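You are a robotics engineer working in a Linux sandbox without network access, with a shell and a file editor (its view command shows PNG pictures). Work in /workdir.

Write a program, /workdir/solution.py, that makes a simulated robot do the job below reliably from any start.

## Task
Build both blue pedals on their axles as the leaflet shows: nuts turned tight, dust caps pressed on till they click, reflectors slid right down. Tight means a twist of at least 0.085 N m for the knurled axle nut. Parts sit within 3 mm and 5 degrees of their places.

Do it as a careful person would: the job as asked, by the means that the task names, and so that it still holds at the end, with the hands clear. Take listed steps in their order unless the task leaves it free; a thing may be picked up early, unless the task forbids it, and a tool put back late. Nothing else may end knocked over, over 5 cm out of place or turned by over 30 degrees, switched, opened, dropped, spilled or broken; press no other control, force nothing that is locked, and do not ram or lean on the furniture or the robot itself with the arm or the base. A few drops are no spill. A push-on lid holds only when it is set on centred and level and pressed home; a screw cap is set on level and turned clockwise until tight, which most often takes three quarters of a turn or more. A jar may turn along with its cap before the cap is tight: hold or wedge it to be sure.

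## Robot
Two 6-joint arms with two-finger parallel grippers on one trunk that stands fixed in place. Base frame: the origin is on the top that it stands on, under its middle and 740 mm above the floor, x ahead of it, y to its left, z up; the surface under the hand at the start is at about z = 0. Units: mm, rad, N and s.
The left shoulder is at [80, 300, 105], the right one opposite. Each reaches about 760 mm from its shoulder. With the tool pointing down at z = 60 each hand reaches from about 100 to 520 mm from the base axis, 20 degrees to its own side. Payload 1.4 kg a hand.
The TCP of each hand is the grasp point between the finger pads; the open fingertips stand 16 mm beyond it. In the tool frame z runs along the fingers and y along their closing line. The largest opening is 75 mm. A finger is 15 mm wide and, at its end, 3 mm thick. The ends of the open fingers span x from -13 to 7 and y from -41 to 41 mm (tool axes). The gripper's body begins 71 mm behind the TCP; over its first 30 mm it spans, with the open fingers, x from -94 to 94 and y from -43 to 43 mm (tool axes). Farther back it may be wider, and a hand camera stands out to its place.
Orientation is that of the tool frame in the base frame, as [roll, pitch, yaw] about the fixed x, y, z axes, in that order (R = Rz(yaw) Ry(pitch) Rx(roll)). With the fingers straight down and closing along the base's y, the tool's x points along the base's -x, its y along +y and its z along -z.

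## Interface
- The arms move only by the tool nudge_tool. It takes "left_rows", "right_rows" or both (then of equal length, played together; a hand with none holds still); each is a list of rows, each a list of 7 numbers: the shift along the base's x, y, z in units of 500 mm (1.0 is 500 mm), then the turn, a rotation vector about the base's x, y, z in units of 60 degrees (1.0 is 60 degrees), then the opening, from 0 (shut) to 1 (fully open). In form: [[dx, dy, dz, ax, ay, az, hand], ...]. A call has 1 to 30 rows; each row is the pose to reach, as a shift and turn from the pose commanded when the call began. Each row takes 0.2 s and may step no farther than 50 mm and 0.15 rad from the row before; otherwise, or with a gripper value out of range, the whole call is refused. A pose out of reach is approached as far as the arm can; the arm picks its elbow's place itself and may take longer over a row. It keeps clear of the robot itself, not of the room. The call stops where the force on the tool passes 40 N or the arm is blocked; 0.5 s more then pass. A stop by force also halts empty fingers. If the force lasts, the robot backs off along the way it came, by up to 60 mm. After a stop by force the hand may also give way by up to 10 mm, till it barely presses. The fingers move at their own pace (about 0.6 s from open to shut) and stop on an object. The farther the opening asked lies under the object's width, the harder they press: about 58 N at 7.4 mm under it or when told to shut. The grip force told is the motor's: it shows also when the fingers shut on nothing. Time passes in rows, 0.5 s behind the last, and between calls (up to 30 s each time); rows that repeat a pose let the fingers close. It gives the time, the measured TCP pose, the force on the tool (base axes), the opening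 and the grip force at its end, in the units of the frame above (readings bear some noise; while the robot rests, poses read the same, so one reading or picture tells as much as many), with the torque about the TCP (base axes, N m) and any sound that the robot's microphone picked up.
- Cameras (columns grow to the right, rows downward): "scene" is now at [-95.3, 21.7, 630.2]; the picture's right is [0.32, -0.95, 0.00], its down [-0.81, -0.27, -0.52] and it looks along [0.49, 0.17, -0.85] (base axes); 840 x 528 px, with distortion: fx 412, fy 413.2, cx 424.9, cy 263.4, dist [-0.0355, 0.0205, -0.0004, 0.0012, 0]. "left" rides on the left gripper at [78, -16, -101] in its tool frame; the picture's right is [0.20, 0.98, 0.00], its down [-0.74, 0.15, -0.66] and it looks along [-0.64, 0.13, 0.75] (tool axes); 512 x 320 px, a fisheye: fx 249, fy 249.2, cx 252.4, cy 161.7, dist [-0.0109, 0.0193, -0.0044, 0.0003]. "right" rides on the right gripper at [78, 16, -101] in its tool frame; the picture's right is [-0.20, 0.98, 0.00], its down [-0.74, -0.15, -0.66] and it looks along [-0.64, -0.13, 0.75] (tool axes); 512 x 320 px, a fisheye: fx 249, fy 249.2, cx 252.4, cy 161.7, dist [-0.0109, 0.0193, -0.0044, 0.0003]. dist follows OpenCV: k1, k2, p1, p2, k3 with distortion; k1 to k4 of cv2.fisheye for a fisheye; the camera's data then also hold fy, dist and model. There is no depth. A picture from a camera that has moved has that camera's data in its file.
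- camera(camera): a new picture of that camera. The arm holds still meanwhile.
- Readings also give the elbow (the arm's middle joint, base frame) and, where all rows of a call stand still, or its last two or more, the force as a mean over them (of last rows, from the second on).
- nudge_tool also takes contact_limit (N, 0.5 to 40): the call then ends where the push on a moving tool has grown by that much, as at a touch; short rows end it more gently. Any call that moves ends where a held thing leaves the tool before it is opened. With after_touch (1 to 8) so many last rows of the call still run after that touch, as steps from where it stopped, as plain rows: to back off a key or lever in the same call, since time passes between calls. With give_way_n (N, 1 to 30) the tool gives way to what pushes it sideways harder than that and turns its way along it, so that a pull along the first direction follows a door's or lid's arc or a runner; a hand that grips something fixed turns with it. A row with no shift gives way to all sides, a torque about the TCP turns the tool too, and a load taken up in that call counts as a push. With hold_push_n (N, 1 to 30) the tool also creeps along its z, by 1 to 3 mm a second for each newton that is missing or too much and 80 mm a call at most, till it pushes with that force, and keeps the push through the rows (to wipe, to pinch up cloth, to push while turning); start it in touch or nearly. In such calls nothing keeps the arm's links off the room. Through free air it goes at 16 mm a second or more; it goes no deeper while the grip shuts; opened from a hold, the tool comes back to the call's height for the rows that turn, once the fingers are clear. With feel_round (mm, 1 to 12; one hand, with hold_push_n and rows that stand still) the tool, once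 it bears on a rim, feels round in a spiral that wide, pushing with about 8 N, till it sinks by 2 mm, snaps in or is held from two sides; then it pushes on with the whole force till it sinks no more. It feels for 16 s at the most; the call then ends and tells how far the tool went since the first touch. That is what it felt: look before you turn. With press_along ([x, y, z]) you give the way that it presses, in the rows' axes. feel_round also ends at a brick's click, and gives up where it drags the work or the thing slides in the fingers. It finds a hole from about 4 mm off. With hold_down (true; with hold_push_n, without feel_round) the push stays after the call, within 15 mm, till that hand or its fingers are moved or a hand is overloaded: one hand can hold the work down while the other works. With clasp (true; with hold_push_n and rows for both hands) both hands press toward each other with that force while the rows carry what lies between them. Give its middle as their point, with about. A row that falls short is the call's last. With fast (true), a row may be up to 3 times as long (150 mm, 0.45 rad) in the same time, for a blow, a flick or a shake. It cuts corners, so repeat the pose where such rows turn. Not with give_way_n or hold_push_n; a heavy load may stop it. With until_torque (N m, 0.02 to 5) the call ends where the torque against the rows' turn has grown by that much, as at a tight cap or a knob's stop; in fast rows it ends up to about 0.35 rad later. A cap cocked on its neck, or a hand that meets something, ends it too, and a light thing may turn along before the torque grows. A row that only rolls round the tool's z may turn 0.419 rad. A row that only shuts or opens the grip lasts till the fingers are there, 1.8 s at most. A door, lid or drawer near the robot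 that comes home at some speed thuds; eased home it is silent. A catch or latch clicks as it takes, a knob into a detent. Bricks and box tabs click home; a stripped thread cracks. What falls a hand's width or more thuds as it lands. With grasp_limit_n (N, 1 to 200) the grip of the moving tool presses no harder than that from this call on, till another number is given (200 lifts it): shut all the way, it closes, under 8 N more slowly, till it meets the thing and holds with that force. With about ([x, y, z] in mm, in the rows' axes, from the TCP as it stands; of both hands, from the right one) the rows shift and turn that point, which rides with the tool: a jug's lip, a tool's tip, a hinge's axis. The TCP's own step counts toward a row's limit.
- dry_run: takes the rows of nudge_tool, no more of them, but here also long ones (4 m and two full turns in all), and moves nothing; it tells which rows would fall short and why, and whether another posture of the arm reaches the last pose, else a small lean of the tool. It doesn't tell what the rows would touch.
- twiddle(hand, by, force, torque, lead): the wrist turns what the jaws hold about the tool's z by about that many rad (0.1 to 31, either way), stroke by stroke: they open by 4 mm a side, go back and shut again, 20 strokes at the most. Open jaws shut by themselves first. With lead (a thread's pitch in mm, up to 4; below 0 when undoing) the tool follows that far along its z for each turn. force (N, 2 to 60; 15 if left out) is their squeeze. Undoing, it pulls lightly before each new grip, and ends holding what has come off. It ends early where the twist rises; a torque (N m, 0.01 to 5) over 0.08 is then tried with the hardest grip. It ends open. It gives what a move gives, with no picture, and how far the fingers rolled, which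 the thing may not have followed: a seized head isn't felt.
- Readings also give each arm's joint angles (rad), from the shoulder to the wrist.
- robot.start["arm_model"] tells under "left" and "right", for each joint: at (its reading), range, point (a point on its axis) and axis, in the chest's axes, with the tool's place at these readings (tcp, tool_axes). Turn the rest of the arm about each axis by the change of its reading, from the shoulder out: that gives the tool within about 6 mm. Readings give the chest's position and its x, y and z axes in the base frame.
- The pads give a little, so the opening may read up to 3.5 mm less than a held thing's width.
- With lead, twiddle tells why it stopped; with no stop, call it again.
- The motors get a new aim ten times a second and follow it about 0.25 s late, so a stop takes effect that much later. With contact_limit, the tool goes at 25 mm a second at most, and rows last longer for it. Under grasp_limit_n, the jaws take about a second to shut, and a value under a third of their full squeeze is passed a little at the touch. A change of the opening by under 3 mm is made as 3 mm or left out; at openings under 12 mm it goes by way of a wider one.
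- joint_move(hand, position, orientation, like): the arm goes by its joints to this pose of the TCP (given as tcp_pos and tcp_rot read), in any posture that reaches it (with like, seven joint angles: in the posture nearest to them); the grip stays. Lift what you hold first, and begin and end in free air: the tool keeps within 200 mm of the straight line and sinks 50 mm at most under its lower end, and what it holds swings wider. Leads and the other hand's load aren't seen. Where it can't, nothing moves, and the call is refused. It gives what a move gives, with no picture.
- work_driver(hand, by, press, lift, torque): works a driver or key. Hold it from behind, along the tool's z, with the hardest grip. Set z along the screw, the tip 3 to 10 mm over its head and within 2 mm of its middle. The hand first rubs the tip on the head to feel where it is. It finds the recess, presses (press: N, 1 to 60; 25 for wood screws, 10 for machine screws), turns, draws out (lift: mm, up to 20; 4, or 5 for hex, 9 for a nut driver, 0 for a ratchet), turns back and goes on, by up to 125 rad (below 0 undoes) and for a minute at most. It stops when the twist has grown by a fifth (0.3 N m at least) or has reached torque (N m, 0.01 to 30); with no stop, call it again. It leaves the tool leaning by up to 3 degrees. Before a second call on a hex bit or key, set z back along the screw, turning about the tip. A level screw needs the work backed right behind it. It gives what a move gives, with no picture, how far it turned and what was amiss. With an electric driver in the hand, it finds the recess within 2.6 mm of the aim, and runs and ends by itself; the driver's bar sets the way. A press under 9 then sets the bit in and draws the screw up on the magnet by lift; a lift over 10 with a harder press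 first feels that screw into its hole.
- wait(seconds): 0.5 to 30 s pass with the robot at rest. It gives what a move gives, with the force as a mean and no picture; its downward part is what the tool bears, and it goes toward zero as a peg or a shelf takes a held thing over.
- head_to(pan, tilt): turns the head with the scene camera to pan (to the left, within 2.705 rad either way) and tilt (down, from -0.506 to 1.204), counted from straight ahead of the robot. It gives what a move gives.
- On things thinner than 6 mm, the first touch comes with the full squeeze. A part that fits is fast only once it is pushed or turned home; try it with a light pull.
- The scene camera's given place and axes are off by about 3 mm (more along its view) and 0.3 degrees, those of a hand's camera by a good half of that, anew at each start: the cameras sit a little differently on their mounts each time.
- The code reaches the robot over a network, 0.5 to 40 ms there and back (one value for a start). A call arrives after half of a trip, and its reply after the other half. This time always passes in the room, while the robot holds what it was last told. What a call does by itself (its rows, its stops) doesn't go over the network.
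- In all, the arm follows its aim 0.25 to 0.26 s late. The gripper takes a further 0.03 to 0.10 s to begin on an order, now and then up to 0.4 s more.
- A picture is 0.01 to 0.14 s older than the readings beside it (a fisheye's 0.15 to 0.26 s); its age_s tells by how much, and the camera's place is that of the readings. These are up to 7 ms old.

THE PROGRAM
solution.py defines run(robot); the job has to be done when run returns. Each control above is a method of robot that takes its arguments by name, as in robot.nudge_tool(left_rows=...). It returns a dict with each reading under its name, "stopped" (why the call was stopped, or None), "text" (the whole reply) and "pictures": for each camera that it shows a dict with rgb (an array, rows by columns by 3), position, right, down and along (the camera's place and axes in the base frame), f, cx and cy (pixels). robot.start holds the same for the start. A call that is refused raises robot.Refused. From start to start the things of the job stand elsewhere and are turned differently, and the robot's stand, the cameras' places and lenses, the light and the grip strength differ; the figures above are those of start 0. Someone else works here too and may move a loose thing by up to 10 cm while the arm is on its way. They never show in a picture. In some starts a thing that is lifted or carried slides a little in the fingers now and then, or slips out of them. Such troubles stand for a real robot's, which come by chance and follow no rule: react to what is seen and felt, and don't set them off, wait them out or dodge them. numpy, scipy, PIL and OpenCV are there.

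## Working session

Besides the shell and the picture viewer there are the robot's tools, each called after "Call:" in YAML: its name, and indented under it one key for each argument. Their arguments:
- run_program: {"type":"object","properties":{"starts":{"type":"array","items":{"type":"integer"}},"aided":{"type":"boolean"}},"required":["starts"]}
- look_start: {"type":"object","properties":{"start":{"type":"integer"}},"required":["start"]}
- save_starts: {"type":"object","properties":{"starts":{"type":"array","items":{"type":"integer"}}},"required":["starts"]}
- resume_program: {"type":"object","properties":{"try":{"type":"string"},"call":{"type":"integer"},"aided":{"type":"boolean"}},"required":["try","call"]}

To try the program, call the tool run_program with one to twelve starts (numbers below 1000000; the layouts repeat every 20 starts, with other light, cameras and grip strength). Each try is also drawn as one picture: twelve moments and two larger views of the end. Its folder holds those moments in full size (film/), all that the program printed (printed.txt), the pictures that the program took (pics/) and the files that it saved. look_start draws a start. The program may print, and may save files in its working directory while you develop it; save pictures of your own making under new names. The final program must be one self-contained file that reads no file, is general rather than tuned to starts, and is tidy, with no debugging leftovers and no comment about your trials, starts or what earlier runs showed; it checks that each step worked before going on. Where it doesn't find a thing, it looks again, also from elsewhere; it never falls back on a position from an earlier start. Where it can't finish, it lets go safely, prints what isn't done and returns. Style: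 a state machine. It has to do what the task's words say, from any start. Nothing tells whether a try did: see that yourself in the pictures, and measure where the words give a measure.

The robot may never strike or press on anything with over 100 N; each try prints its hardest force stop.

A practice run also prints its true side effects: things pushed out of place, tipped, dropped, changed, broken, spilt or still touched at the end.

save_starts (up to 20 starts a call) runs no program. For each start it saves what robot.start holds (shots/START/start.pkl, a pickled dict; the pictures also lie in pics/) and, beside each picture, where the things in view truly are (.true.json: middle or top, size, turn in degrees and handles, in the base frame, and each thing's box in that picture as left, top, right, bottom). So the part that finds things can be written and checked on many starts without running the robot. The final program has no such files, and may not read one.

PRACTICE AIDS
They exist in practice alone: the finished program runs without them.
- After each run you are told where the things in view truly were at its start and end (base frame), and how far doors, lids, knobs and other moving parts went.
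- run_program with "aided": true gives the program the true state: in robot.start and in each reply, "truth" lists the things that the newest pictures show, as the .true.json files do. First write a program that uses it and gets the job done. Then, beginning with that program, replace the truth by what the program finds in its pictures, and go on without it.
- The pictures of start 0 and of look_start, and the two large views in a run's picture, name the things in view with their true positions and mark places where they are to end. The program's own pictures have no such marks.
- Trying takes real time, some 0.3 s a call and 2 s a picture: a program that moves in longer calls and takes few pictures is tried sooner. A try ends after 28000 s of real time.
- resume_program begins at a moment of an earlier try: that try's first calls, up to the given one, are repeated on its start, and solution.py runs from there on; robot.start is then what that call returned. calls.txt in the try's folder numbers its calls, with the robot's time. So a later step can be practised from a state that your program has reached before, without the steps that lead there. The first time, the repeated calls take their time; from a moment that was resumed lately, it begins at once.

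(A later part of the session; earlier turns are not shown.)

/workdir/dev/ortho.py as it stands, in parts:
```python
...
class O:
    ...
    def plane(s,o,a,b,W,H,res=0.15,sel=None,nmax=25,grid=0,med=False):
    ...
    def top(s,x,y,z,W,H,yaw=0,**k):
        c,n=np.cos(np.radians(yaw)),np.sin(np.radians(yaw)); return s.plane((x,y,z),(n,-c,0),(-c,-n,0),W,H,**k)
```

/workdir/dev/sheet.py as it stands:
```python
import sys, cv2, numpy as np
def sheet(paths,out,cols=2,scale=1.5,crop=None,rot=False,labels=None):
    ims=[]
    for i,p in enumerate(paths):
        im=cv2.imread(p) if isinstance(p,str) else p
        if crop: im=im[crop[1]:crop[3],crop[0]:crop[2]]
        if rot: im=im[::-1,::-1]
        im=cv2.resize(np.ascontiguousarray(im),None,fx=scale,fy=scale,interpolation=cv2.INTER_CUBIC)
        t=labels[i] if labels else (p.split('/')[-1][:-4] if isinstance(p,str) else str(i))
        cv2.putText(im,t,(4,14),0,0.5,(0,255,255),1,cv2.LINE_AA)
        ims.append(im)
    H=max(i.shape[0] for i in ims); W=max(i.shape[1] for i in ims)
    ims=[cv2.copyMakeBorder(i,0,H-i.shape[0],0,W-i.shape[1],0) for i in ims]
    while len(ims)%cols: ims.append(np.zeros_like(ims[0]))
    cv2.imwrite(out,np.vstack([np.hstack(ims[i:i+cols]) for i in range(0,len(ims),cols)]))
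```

View /workdir/v/a.png

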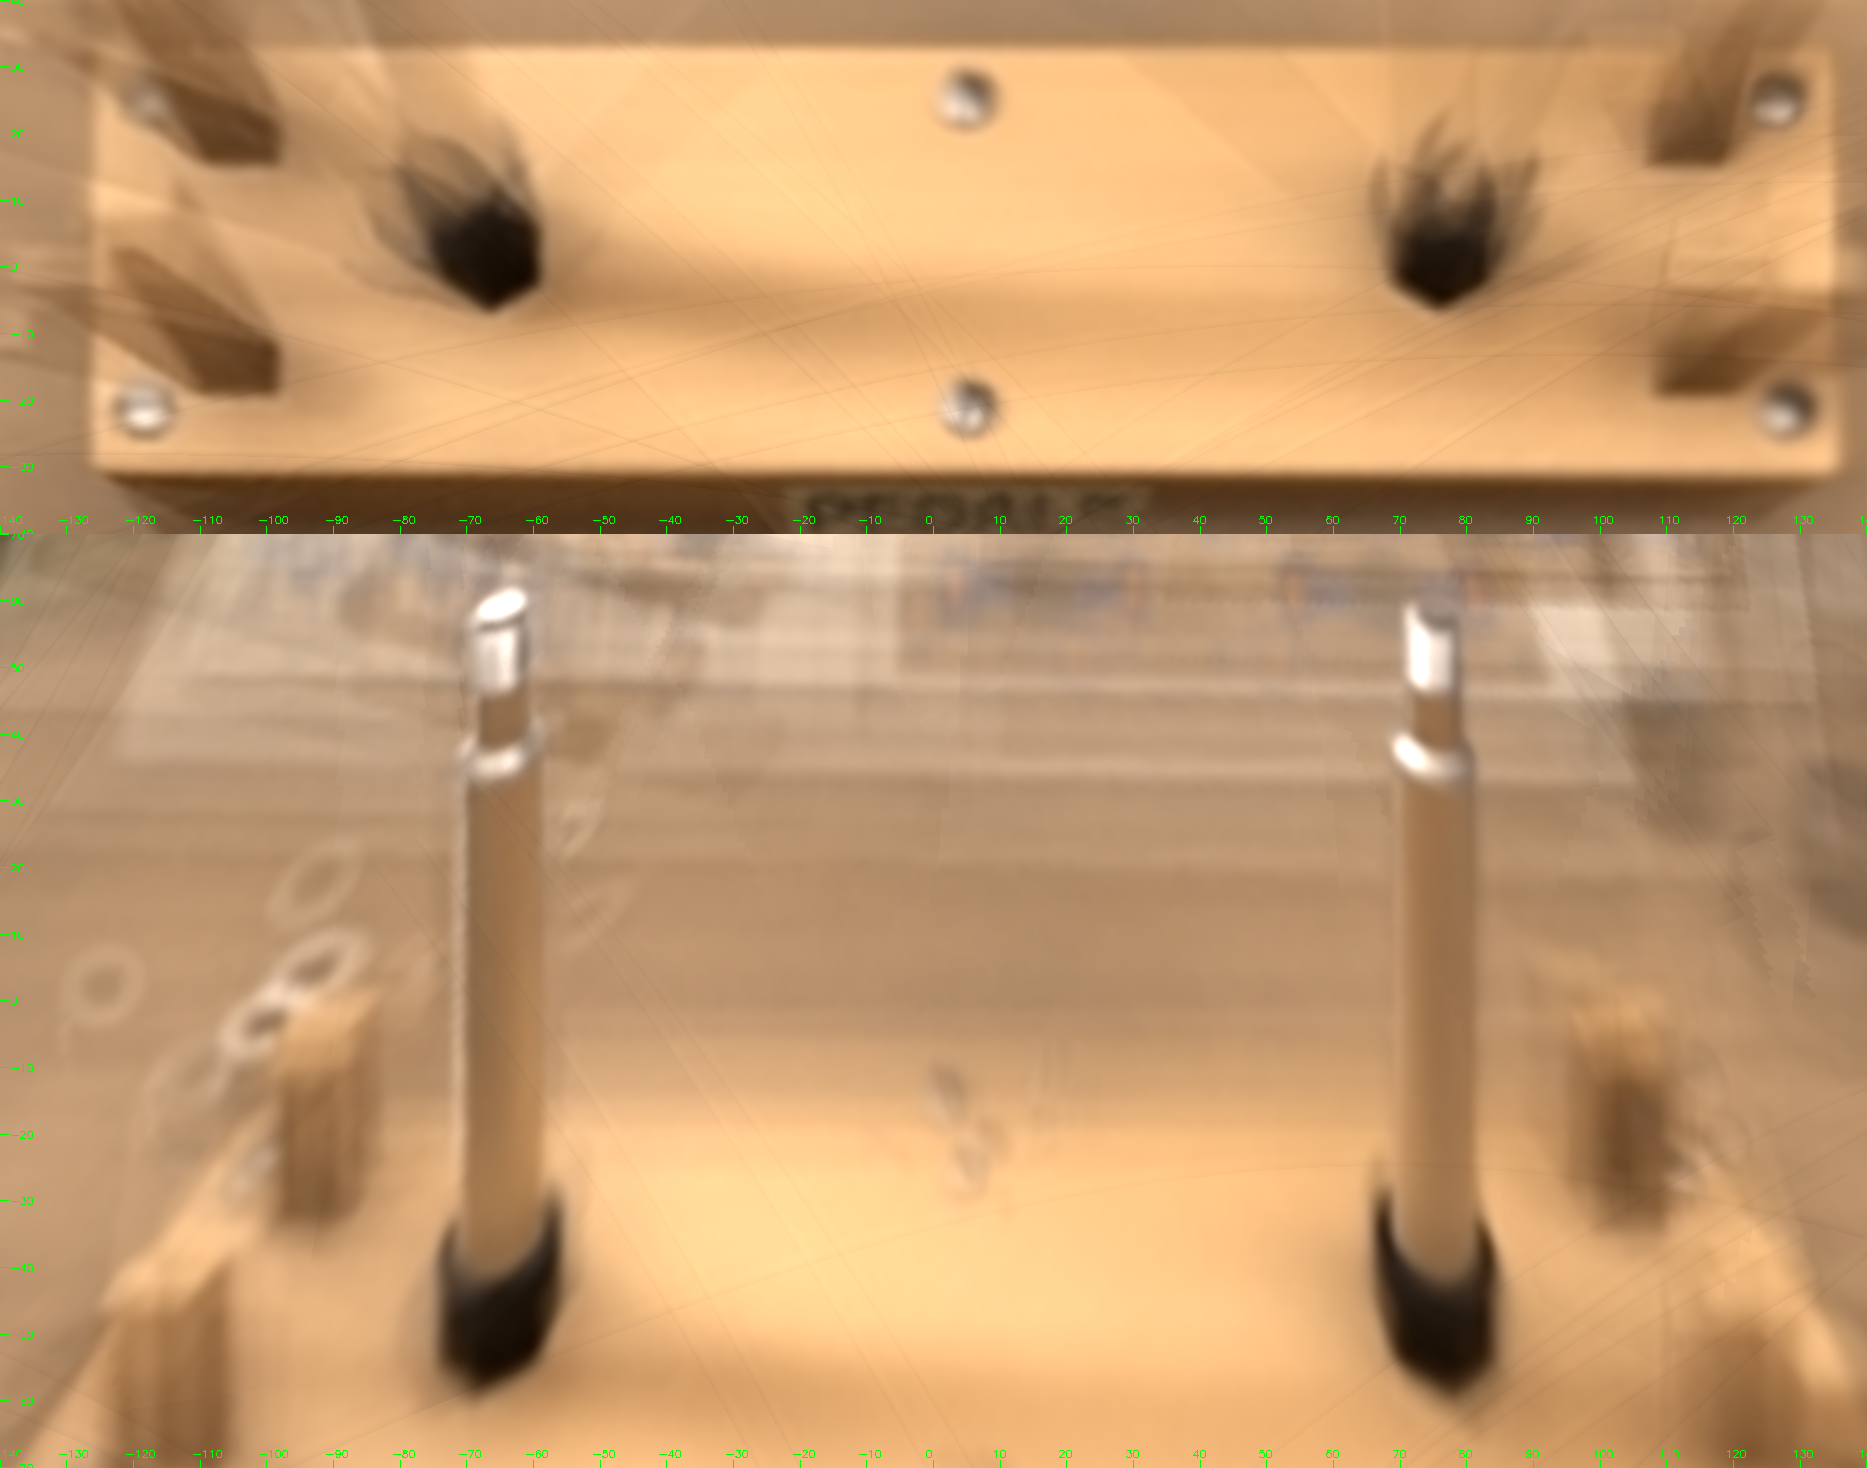

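View /workdir/v/b.png

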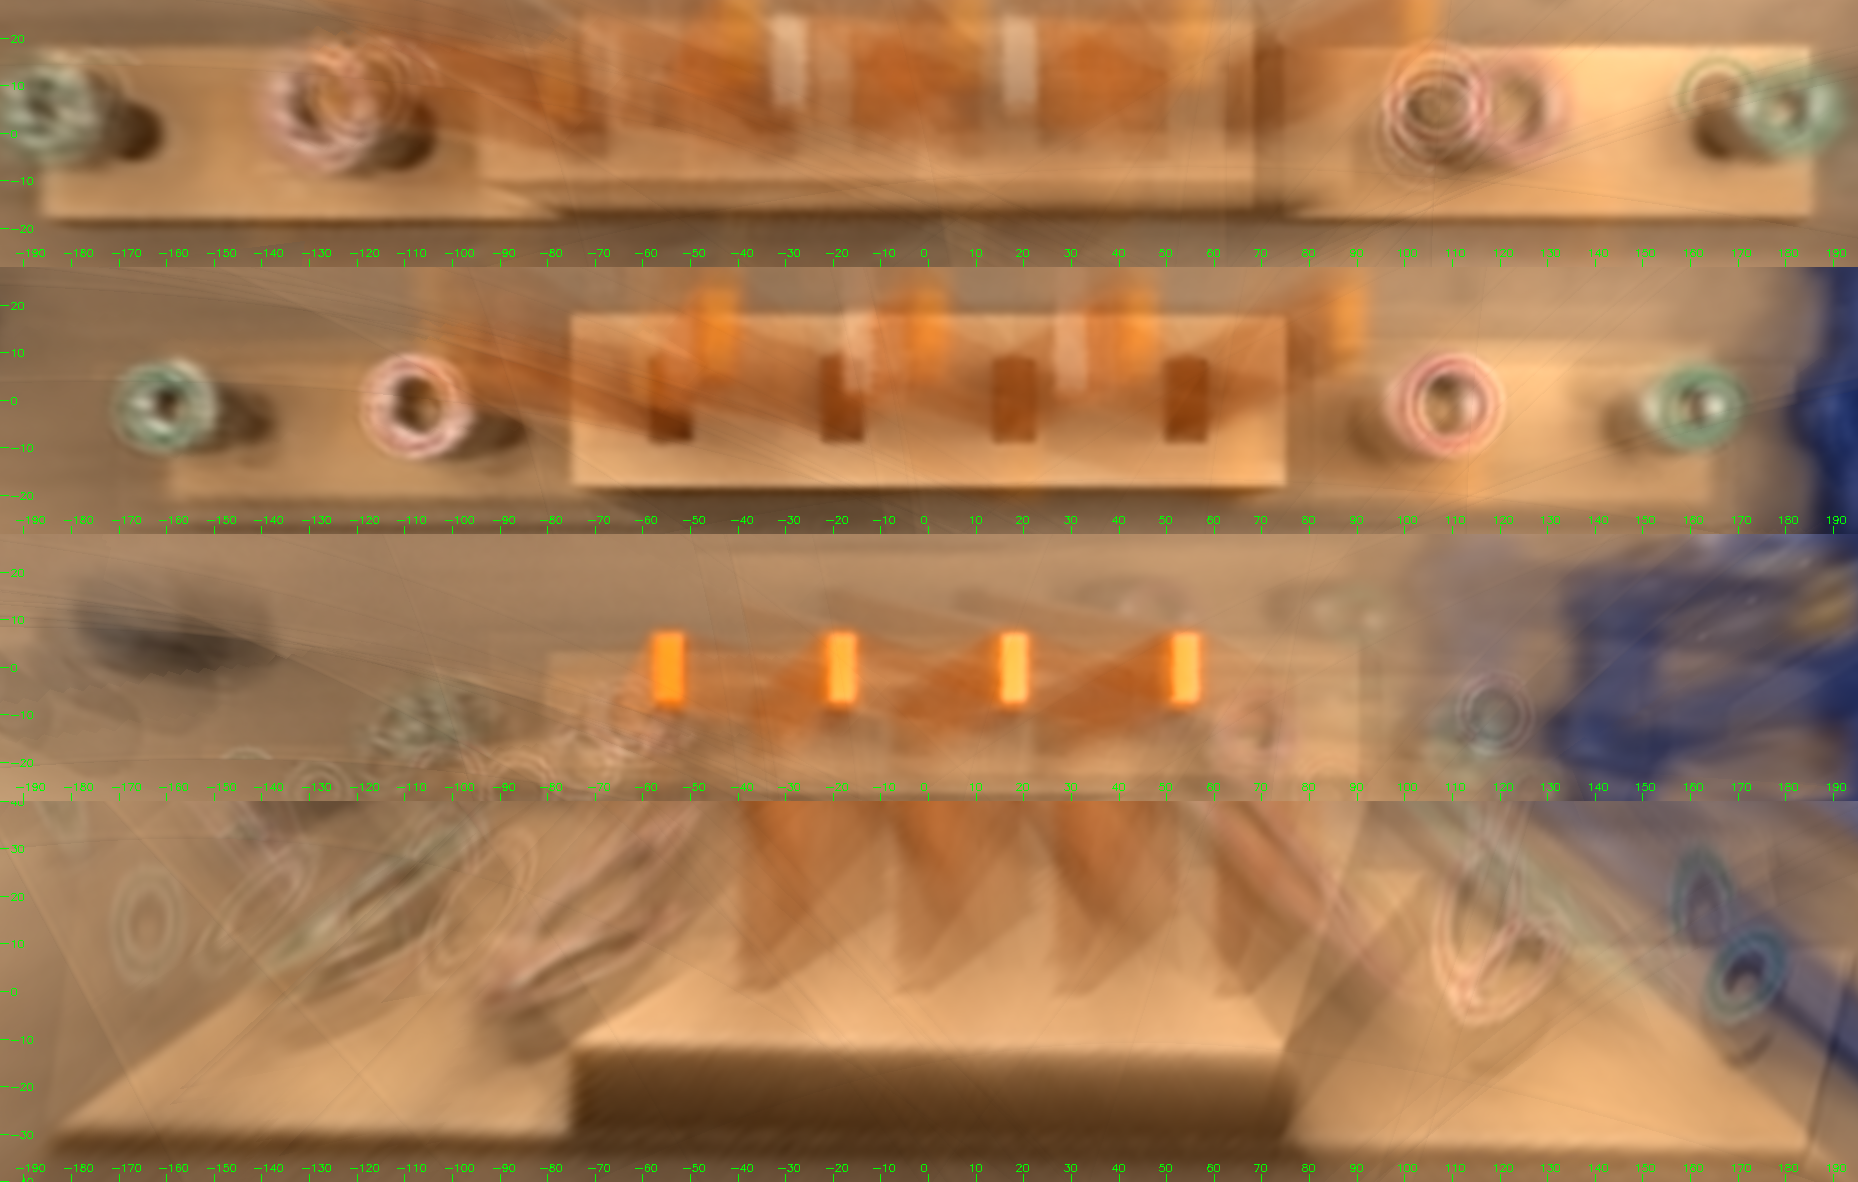

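```bash
cd /workdir; python3 -W ignore -c "
import sys; sys.path.insert(0,'dev')
from ortho import *
o=O('runs/006_start0','ba3.pkl'); ims=[];lab=[]
for z in (78,72,66):
    ims.append(o.top(258,-205,z,100,44,yaw=177-90,grid=5,nmax=14,res=0.11)); lab.append(f'top {z}')
a=np.radians(177); u=np.array([np.cos(a),np.sin(a),0]); n=np.array([-u[1],u[0],0])
for d in (11,7,0):
    ims.append(o.plane(np.array([258,-205,39])+n*d,-u,(0,0,-1),100,90,grid=5,nmax=10,res=0.11) if n@np.cross((0,0,-1),-u)>0 else o.plane(np.array([258,-205,39])+n*d,u,(0,0,-1),100,90,grid=5,nmax=10,res=0.11)); lab.append(f'side {d}')
cv2.imwrite('v/a.png',np.hstack([np.vstack([ims[0],ims[1],ims[2]]),np.vstack([ims[3],ims[5][:381]])[:1200] if False else cv2.copyMakeBorder(ims[3],0,1200-ims[3].shape[0],0,0,0)]))
d='runs/003_start0/pics/'
c=[cv2.imread(d+f)[::-1,::-1] for f in ('051_right.png','055_right.png','058_right.png','043_left.png','062_right.png')]
sheet([c[0][145:295,195:345],c[1][145:295,185:335],c[2][145:295,185:335],c[3][170:320,20:170],c[4][100:250,0:150]],'v/b.png',3,4.2)
"
```

```text
(no output)
```

View /workdir/v/a.png

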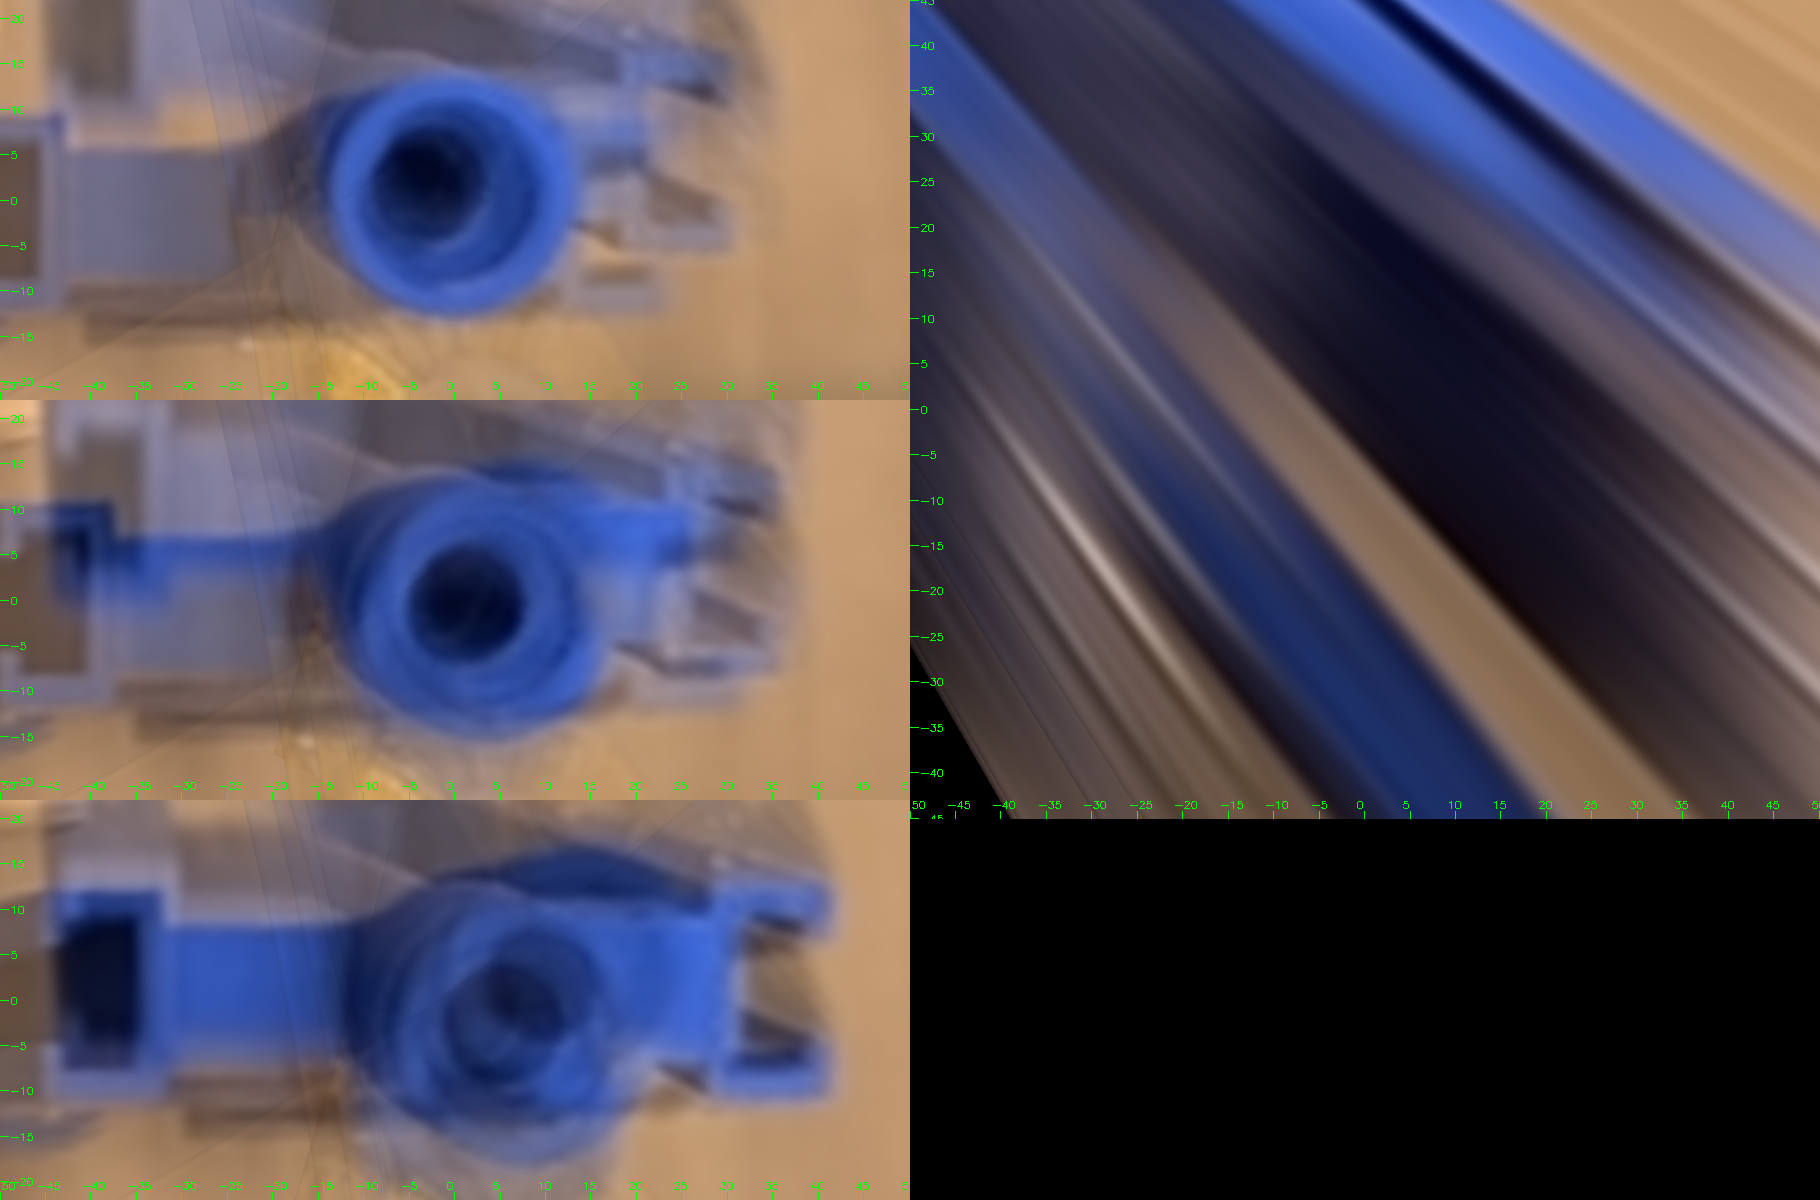

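View /workdir/v/b.png

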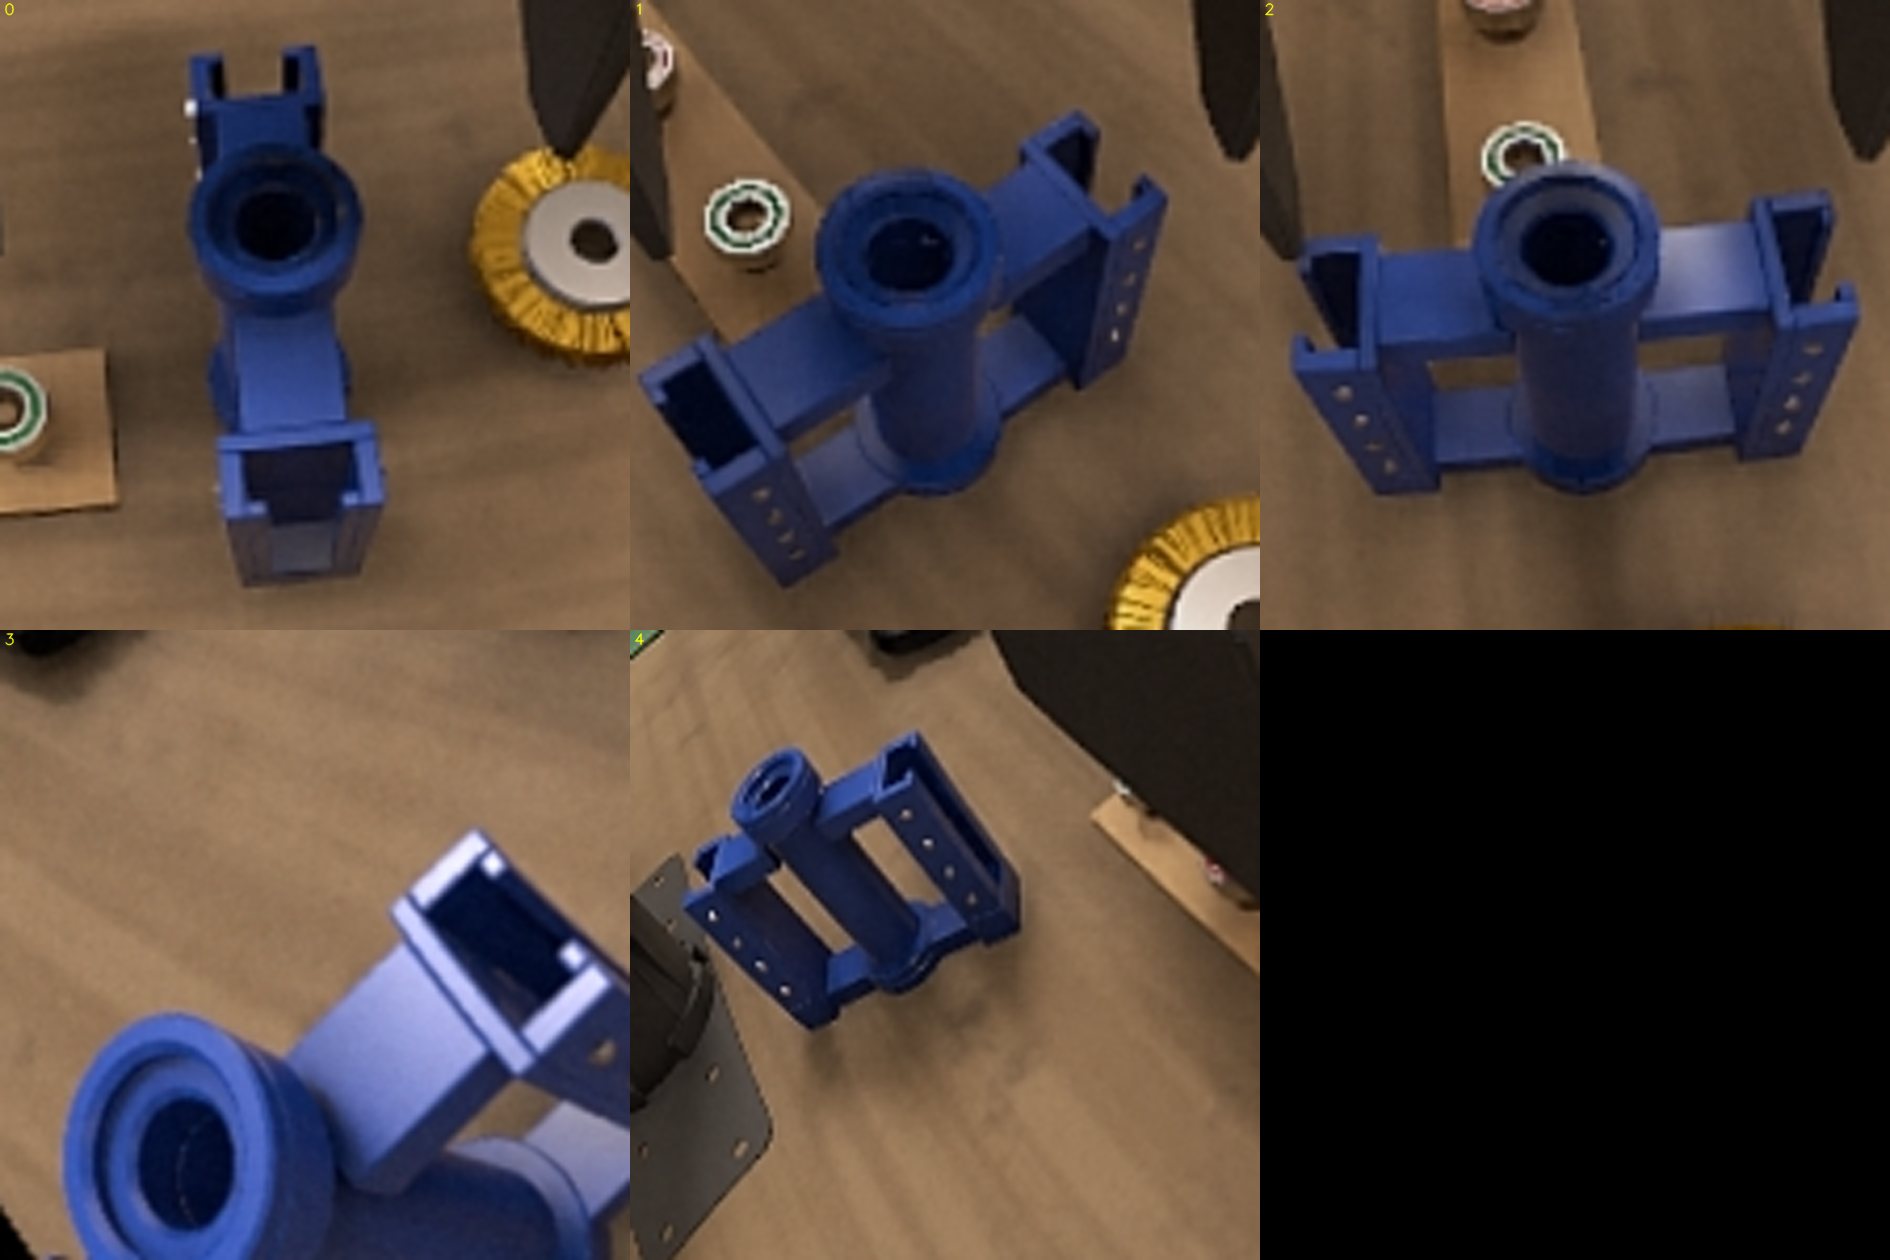

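```bash
cd /workdir; ls -la . dev runs v | head -120; cat dev/geo.py; cat dev/kin.py
```

```text
.:
total 40
drwxr-xr-x  8 agent agent 4096 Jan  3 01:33 .
drwxr-xr-x 22 root  root  4096 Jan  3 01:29 ..
drwxr-xr-x  2 agent agent 4096 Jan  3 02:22 dev
drwxr-xr-x  2 agent agent 4096 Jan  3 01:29 pics
drwxr-xr-x  8 agent agent 4096 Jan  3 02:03 runs
drwxr-xr-x 22 agent agent 4096 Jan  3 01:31 shots
-rw-r--r--  1 agent agent 6117 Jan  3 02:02 solution.py
drwxr-xr-x  3 agent agent 4096 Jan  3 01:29 start0
drwxr-xr-x  2 agent agent 4096 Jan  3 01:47 v

dev:
total 76
drwxr-xr-x 2 agent agent 4096 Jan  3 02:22 .
drwxr-xr-x 8 agent agent 4096 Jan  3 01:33 ..
-rw-r--r-- 1 agent agent 2168 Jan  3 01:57 an1.py
-rw-r--r-- 1 agent agent 3285 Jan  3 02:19 an2.py
-rw-r--r-- 1 agent agent 2456 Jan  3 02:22 an3.py
-rw-r--r-- 1 agent agent 2744 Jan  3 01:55 ba.py
-rw-r--r-- 1 agent agent 1206 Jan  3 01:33 e1.py
-rw-r--r-- 1 agent agent 1340 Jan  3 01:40 e2.py
-rw-r--r-- 1 agent agent 1070 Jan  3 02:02 e3.py
-rw-r--r-- 1 agent agent 1975 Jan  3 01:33 exlib.py
-rw-r--r-- 1 agent agent 1274 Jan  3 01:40 exlib2.py
-rw-r--r-- 1 agent agent  808 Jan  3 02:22 gauge.py
-rw-r--r-- 1 agent agent 1732 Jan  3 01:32 geo.py
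-rw-r--r-- 1 agent agent 1798 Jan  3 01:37 kin.py
-rw-r--r-- 1 agent agent 1745 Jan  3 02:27 ortho.py
-rw-r--r-- 1 agent agent 1408 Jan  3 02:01 plot.py
-rw-r--r-- 1 agent agent 2403 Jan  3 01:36 pnpbox.py
-rw-r--r-- 1 agent agent 3799 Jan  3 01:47 sfm.py
-rw-r--r-- 1 agent agent  861 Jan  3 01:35 sheet.py

runs:
total 32
drwxr-xr-x 8 agent agent 4096 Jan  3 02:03 .
drwxr-xr-x 8 agent agent 4096 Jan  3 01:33 ..
drwxr-xr-x 3 agent agent 4096 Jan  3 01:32 002_start2
drwxr-xr-x 4 agent agent 4096 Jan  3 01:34 003_start0
drwxr-xr-x 4 agent agent 4096 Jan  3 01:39 004_start0
drwxr-xr-x 4 agent agent 4096 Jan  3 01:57 005_start0
drwxr-xr-x 4 agent agent 4096 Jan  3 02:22 006_start0
drwxr-xr-x 4 agent agent 4096 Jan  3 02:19 006_start7

v:
total 18272
drwxr-xr-x 2 agent agent    4096 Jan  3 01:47 .
drwxr-xr-x 8 agent agent    4096 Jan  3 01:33 ..
-rw-r--r-- 1 agent agent 1465708 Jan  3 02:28 a.png
-rw-r--r-- 1 agent agent 1807401 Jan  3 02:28 b.png
-rw-r--r-- 1 agent agent 2520392 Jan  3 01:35 c.png
-rw-r--r-- 1 agent agent    4617 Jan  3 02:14 mask.png
-rw-r--r-- 1 agent agent 2560356 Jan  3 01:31 s0.png
-rw-r--r-- 1 agent agent 2510822 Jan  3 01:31 s12.png
-rw-r--r-- 1 agent agent 2545948 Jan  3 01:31 s16.png
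-rw-r--r-- 1 agent agent 2751560 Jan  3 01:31 s4.png
-rw-r--r-- 1 agent agent 2517562 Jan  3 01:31 s8.png
import numpy as np, cv2, json, pickle
from scipy.spatial.transform import Rotation as Rot
def camR(c): 
    R=np.array([c['right'],c['down'],c['along']],float).T
    u,_,vt=np.linalg.svd(R); return u@vt
def proj_c(c,P):
    P=np.atleast_2d(P); d=np.array(c['dist'],float)
    if c['model']=='fisheye':
        r=np.hypot(P[:,0],P[:,1])+1e-12; th=np.arctan2(r,P[:,2])
        td=th*(1+d[0]*th**2+d[1]*th**4+d[2]*th**6+d[3]*th**8)
        x=P[:,0]/r*td; y=P[:,1]/r*td
    else:
        a=P[:,0]/P[:,2]; b=P[:,1]/P[:,2]; r2=a*a+b*b
        k=1+d[0]*r2+d[1]*r2**2+d[4]*r2**3
        x=a*k+2*d[2]*a*b+d[3]*(r2+2*a*a); y=b*k+d[2]*(r2+2*b*b)+2*d[3]*a*b
    return np.c_[c['f']*x+c['cx'],c['fy']*y+c['cy']]
def proj(c,P,R=None,p=None):
    R=camR(c) if R is None else R; p=np.array(c['position']) if p is None else p
    return proj_c(c,(np.atleast_2d(P)-p)@R)
def ray_c(c,uv):
    uv=np.atleast_2d(uv).astype(float); d=np.array(c['dist'],float)
    x=(uv[:,0]-c['cx'])/c['f']; y=(uv[:,1]-c['cy'])/c['fy']
    if c['model']=='fisheye':
        td=np.hypot(x,y)+1e-12; th=td.copy()
        for _ in range(8): th=td/(1+d[0]*th**2+d[1]*th**4+d[2]*th**6+d[3]*th**8)
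        return np.c_[x/td*np.sin(th),y/td*np.sin(th),np.cos(th)]
    a,b=x.copy(),y.copy()
    for _ in range(10):
        r2=a*a+b*b;k=1+d[0]*r2+d[1]*r2**2+d[4]*r2**3
        a=(x-2*d[2]*a*b-d[3]*(r2+2*a*a))/k; b=(y-d[2]*(r2+2*b*b)-2*d[3]*a*b)/k
    v=np.c_[a,b,np.ones_like(a)]; return v/np.linalg.norm(v,axis=1)[:,None]
def ray(c,uv): return ray_c(c,uv)@camR(c).T
def onz(c,uv,z):
    r=ray(c,uv); p=np.array(c['position']); return p+r*((z-p[2])/r[:,2])[:,None]
def load(path):
    c=json.load(open(path+'.json')); c['rgb']=cv2.imread(path+'.png')[:,:,::-1].copy(); return c
import numpy as np, pickle
from scipy.spatial.transform import Rotation as Rot
J=[0,1,3,4,5,6]
def rodr(a,t):
    K=np.array([[0,-a[2],a[1]],[a[2],0,-a[0]],[-a[1],a[0],0]]); return np.eye(3)+np.sin(t)*K+(1-np.cos(t))*K@K
class Kin:
    def __init__(s,start,h):
        m=start['arm_model'][h]; c=np.array([0,0,105.])
        s.at=np.array(m['at'])[J]; s.rng=np.array(m['range'])[J]
        s.pt=np.array(m['point'])[J]+c; s.ax=np.array(m['axis'])[J]; s.ax/=np.linalg.norm(s.ax,axis=1)[:,None]
        s.tcp=np.array(m['tcp'])+c; u,_,vt=np.linalg.svd(np.array(m['tool_axes']).T); s.R=u@vt
    def fk(s,q,jac=False):
        R=np.eye(3); t=np.zeros(3); A=[];P=[]
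        for i in range(6):
            A.append(R@s.ax[i]); P.append(R@s.pt[i]+t)
            Ri=rodr(s.ax[i],q[i]-s.at[i]); t=t+R@(s.pt[i]-Ri@s.pt[i]); R=R@Ri
        p=R@s.tcp+t
        if jac:
            A=np.array(A);P=np.array(P); return p,R@s.R,np.vstack([np.cross(A,p-P).T,A.T])
        return p,R@s.R
    def ik(s,p,R,q=None):
        if q is None:
            q=s.at.copy(); az=np.arctan2(p[1]-s.pt[0][1],p[0]-s.pt[0][0]); q[0]=az*s.ax[0][2]
            yaw=np.arctan2(-R[1,0],-R[0,0]); d=(yaw-az+np.pi)%(2*np.pi)-np.pi; q[5]=d*np.sign(s.ax[5][2])
        q=np.array(q,float)
        for _ in range(60):
            p0,R0,Jm=s.fk(q,True); e=np.r_[p-p0,Rot.from_matrix(R@R0.T).as_rotvec()]
            if np.abs(e[:3]).max()<1e-3 and np.abs(e[3:]).max()<1e-5: return q
            dq=np.linalg.lstsq(Jm,e,rcond=None)[0]; q=q+dq*min(1,0.3/np.abs(dq).max())
        return None
    def margin(s,q): return -9 if q is None else min((q-s.rng[:,0]).min(),(s.rng[:,1]-q).min())
def pose(r,h): return np.array(r[h+'_tcp_pos']),Rot.from_euler('xyz',r[h+'_tcp_rot']).as_matrix()
def joints(r,h): return np.array(r[h+'_joint angles'])[J]
```

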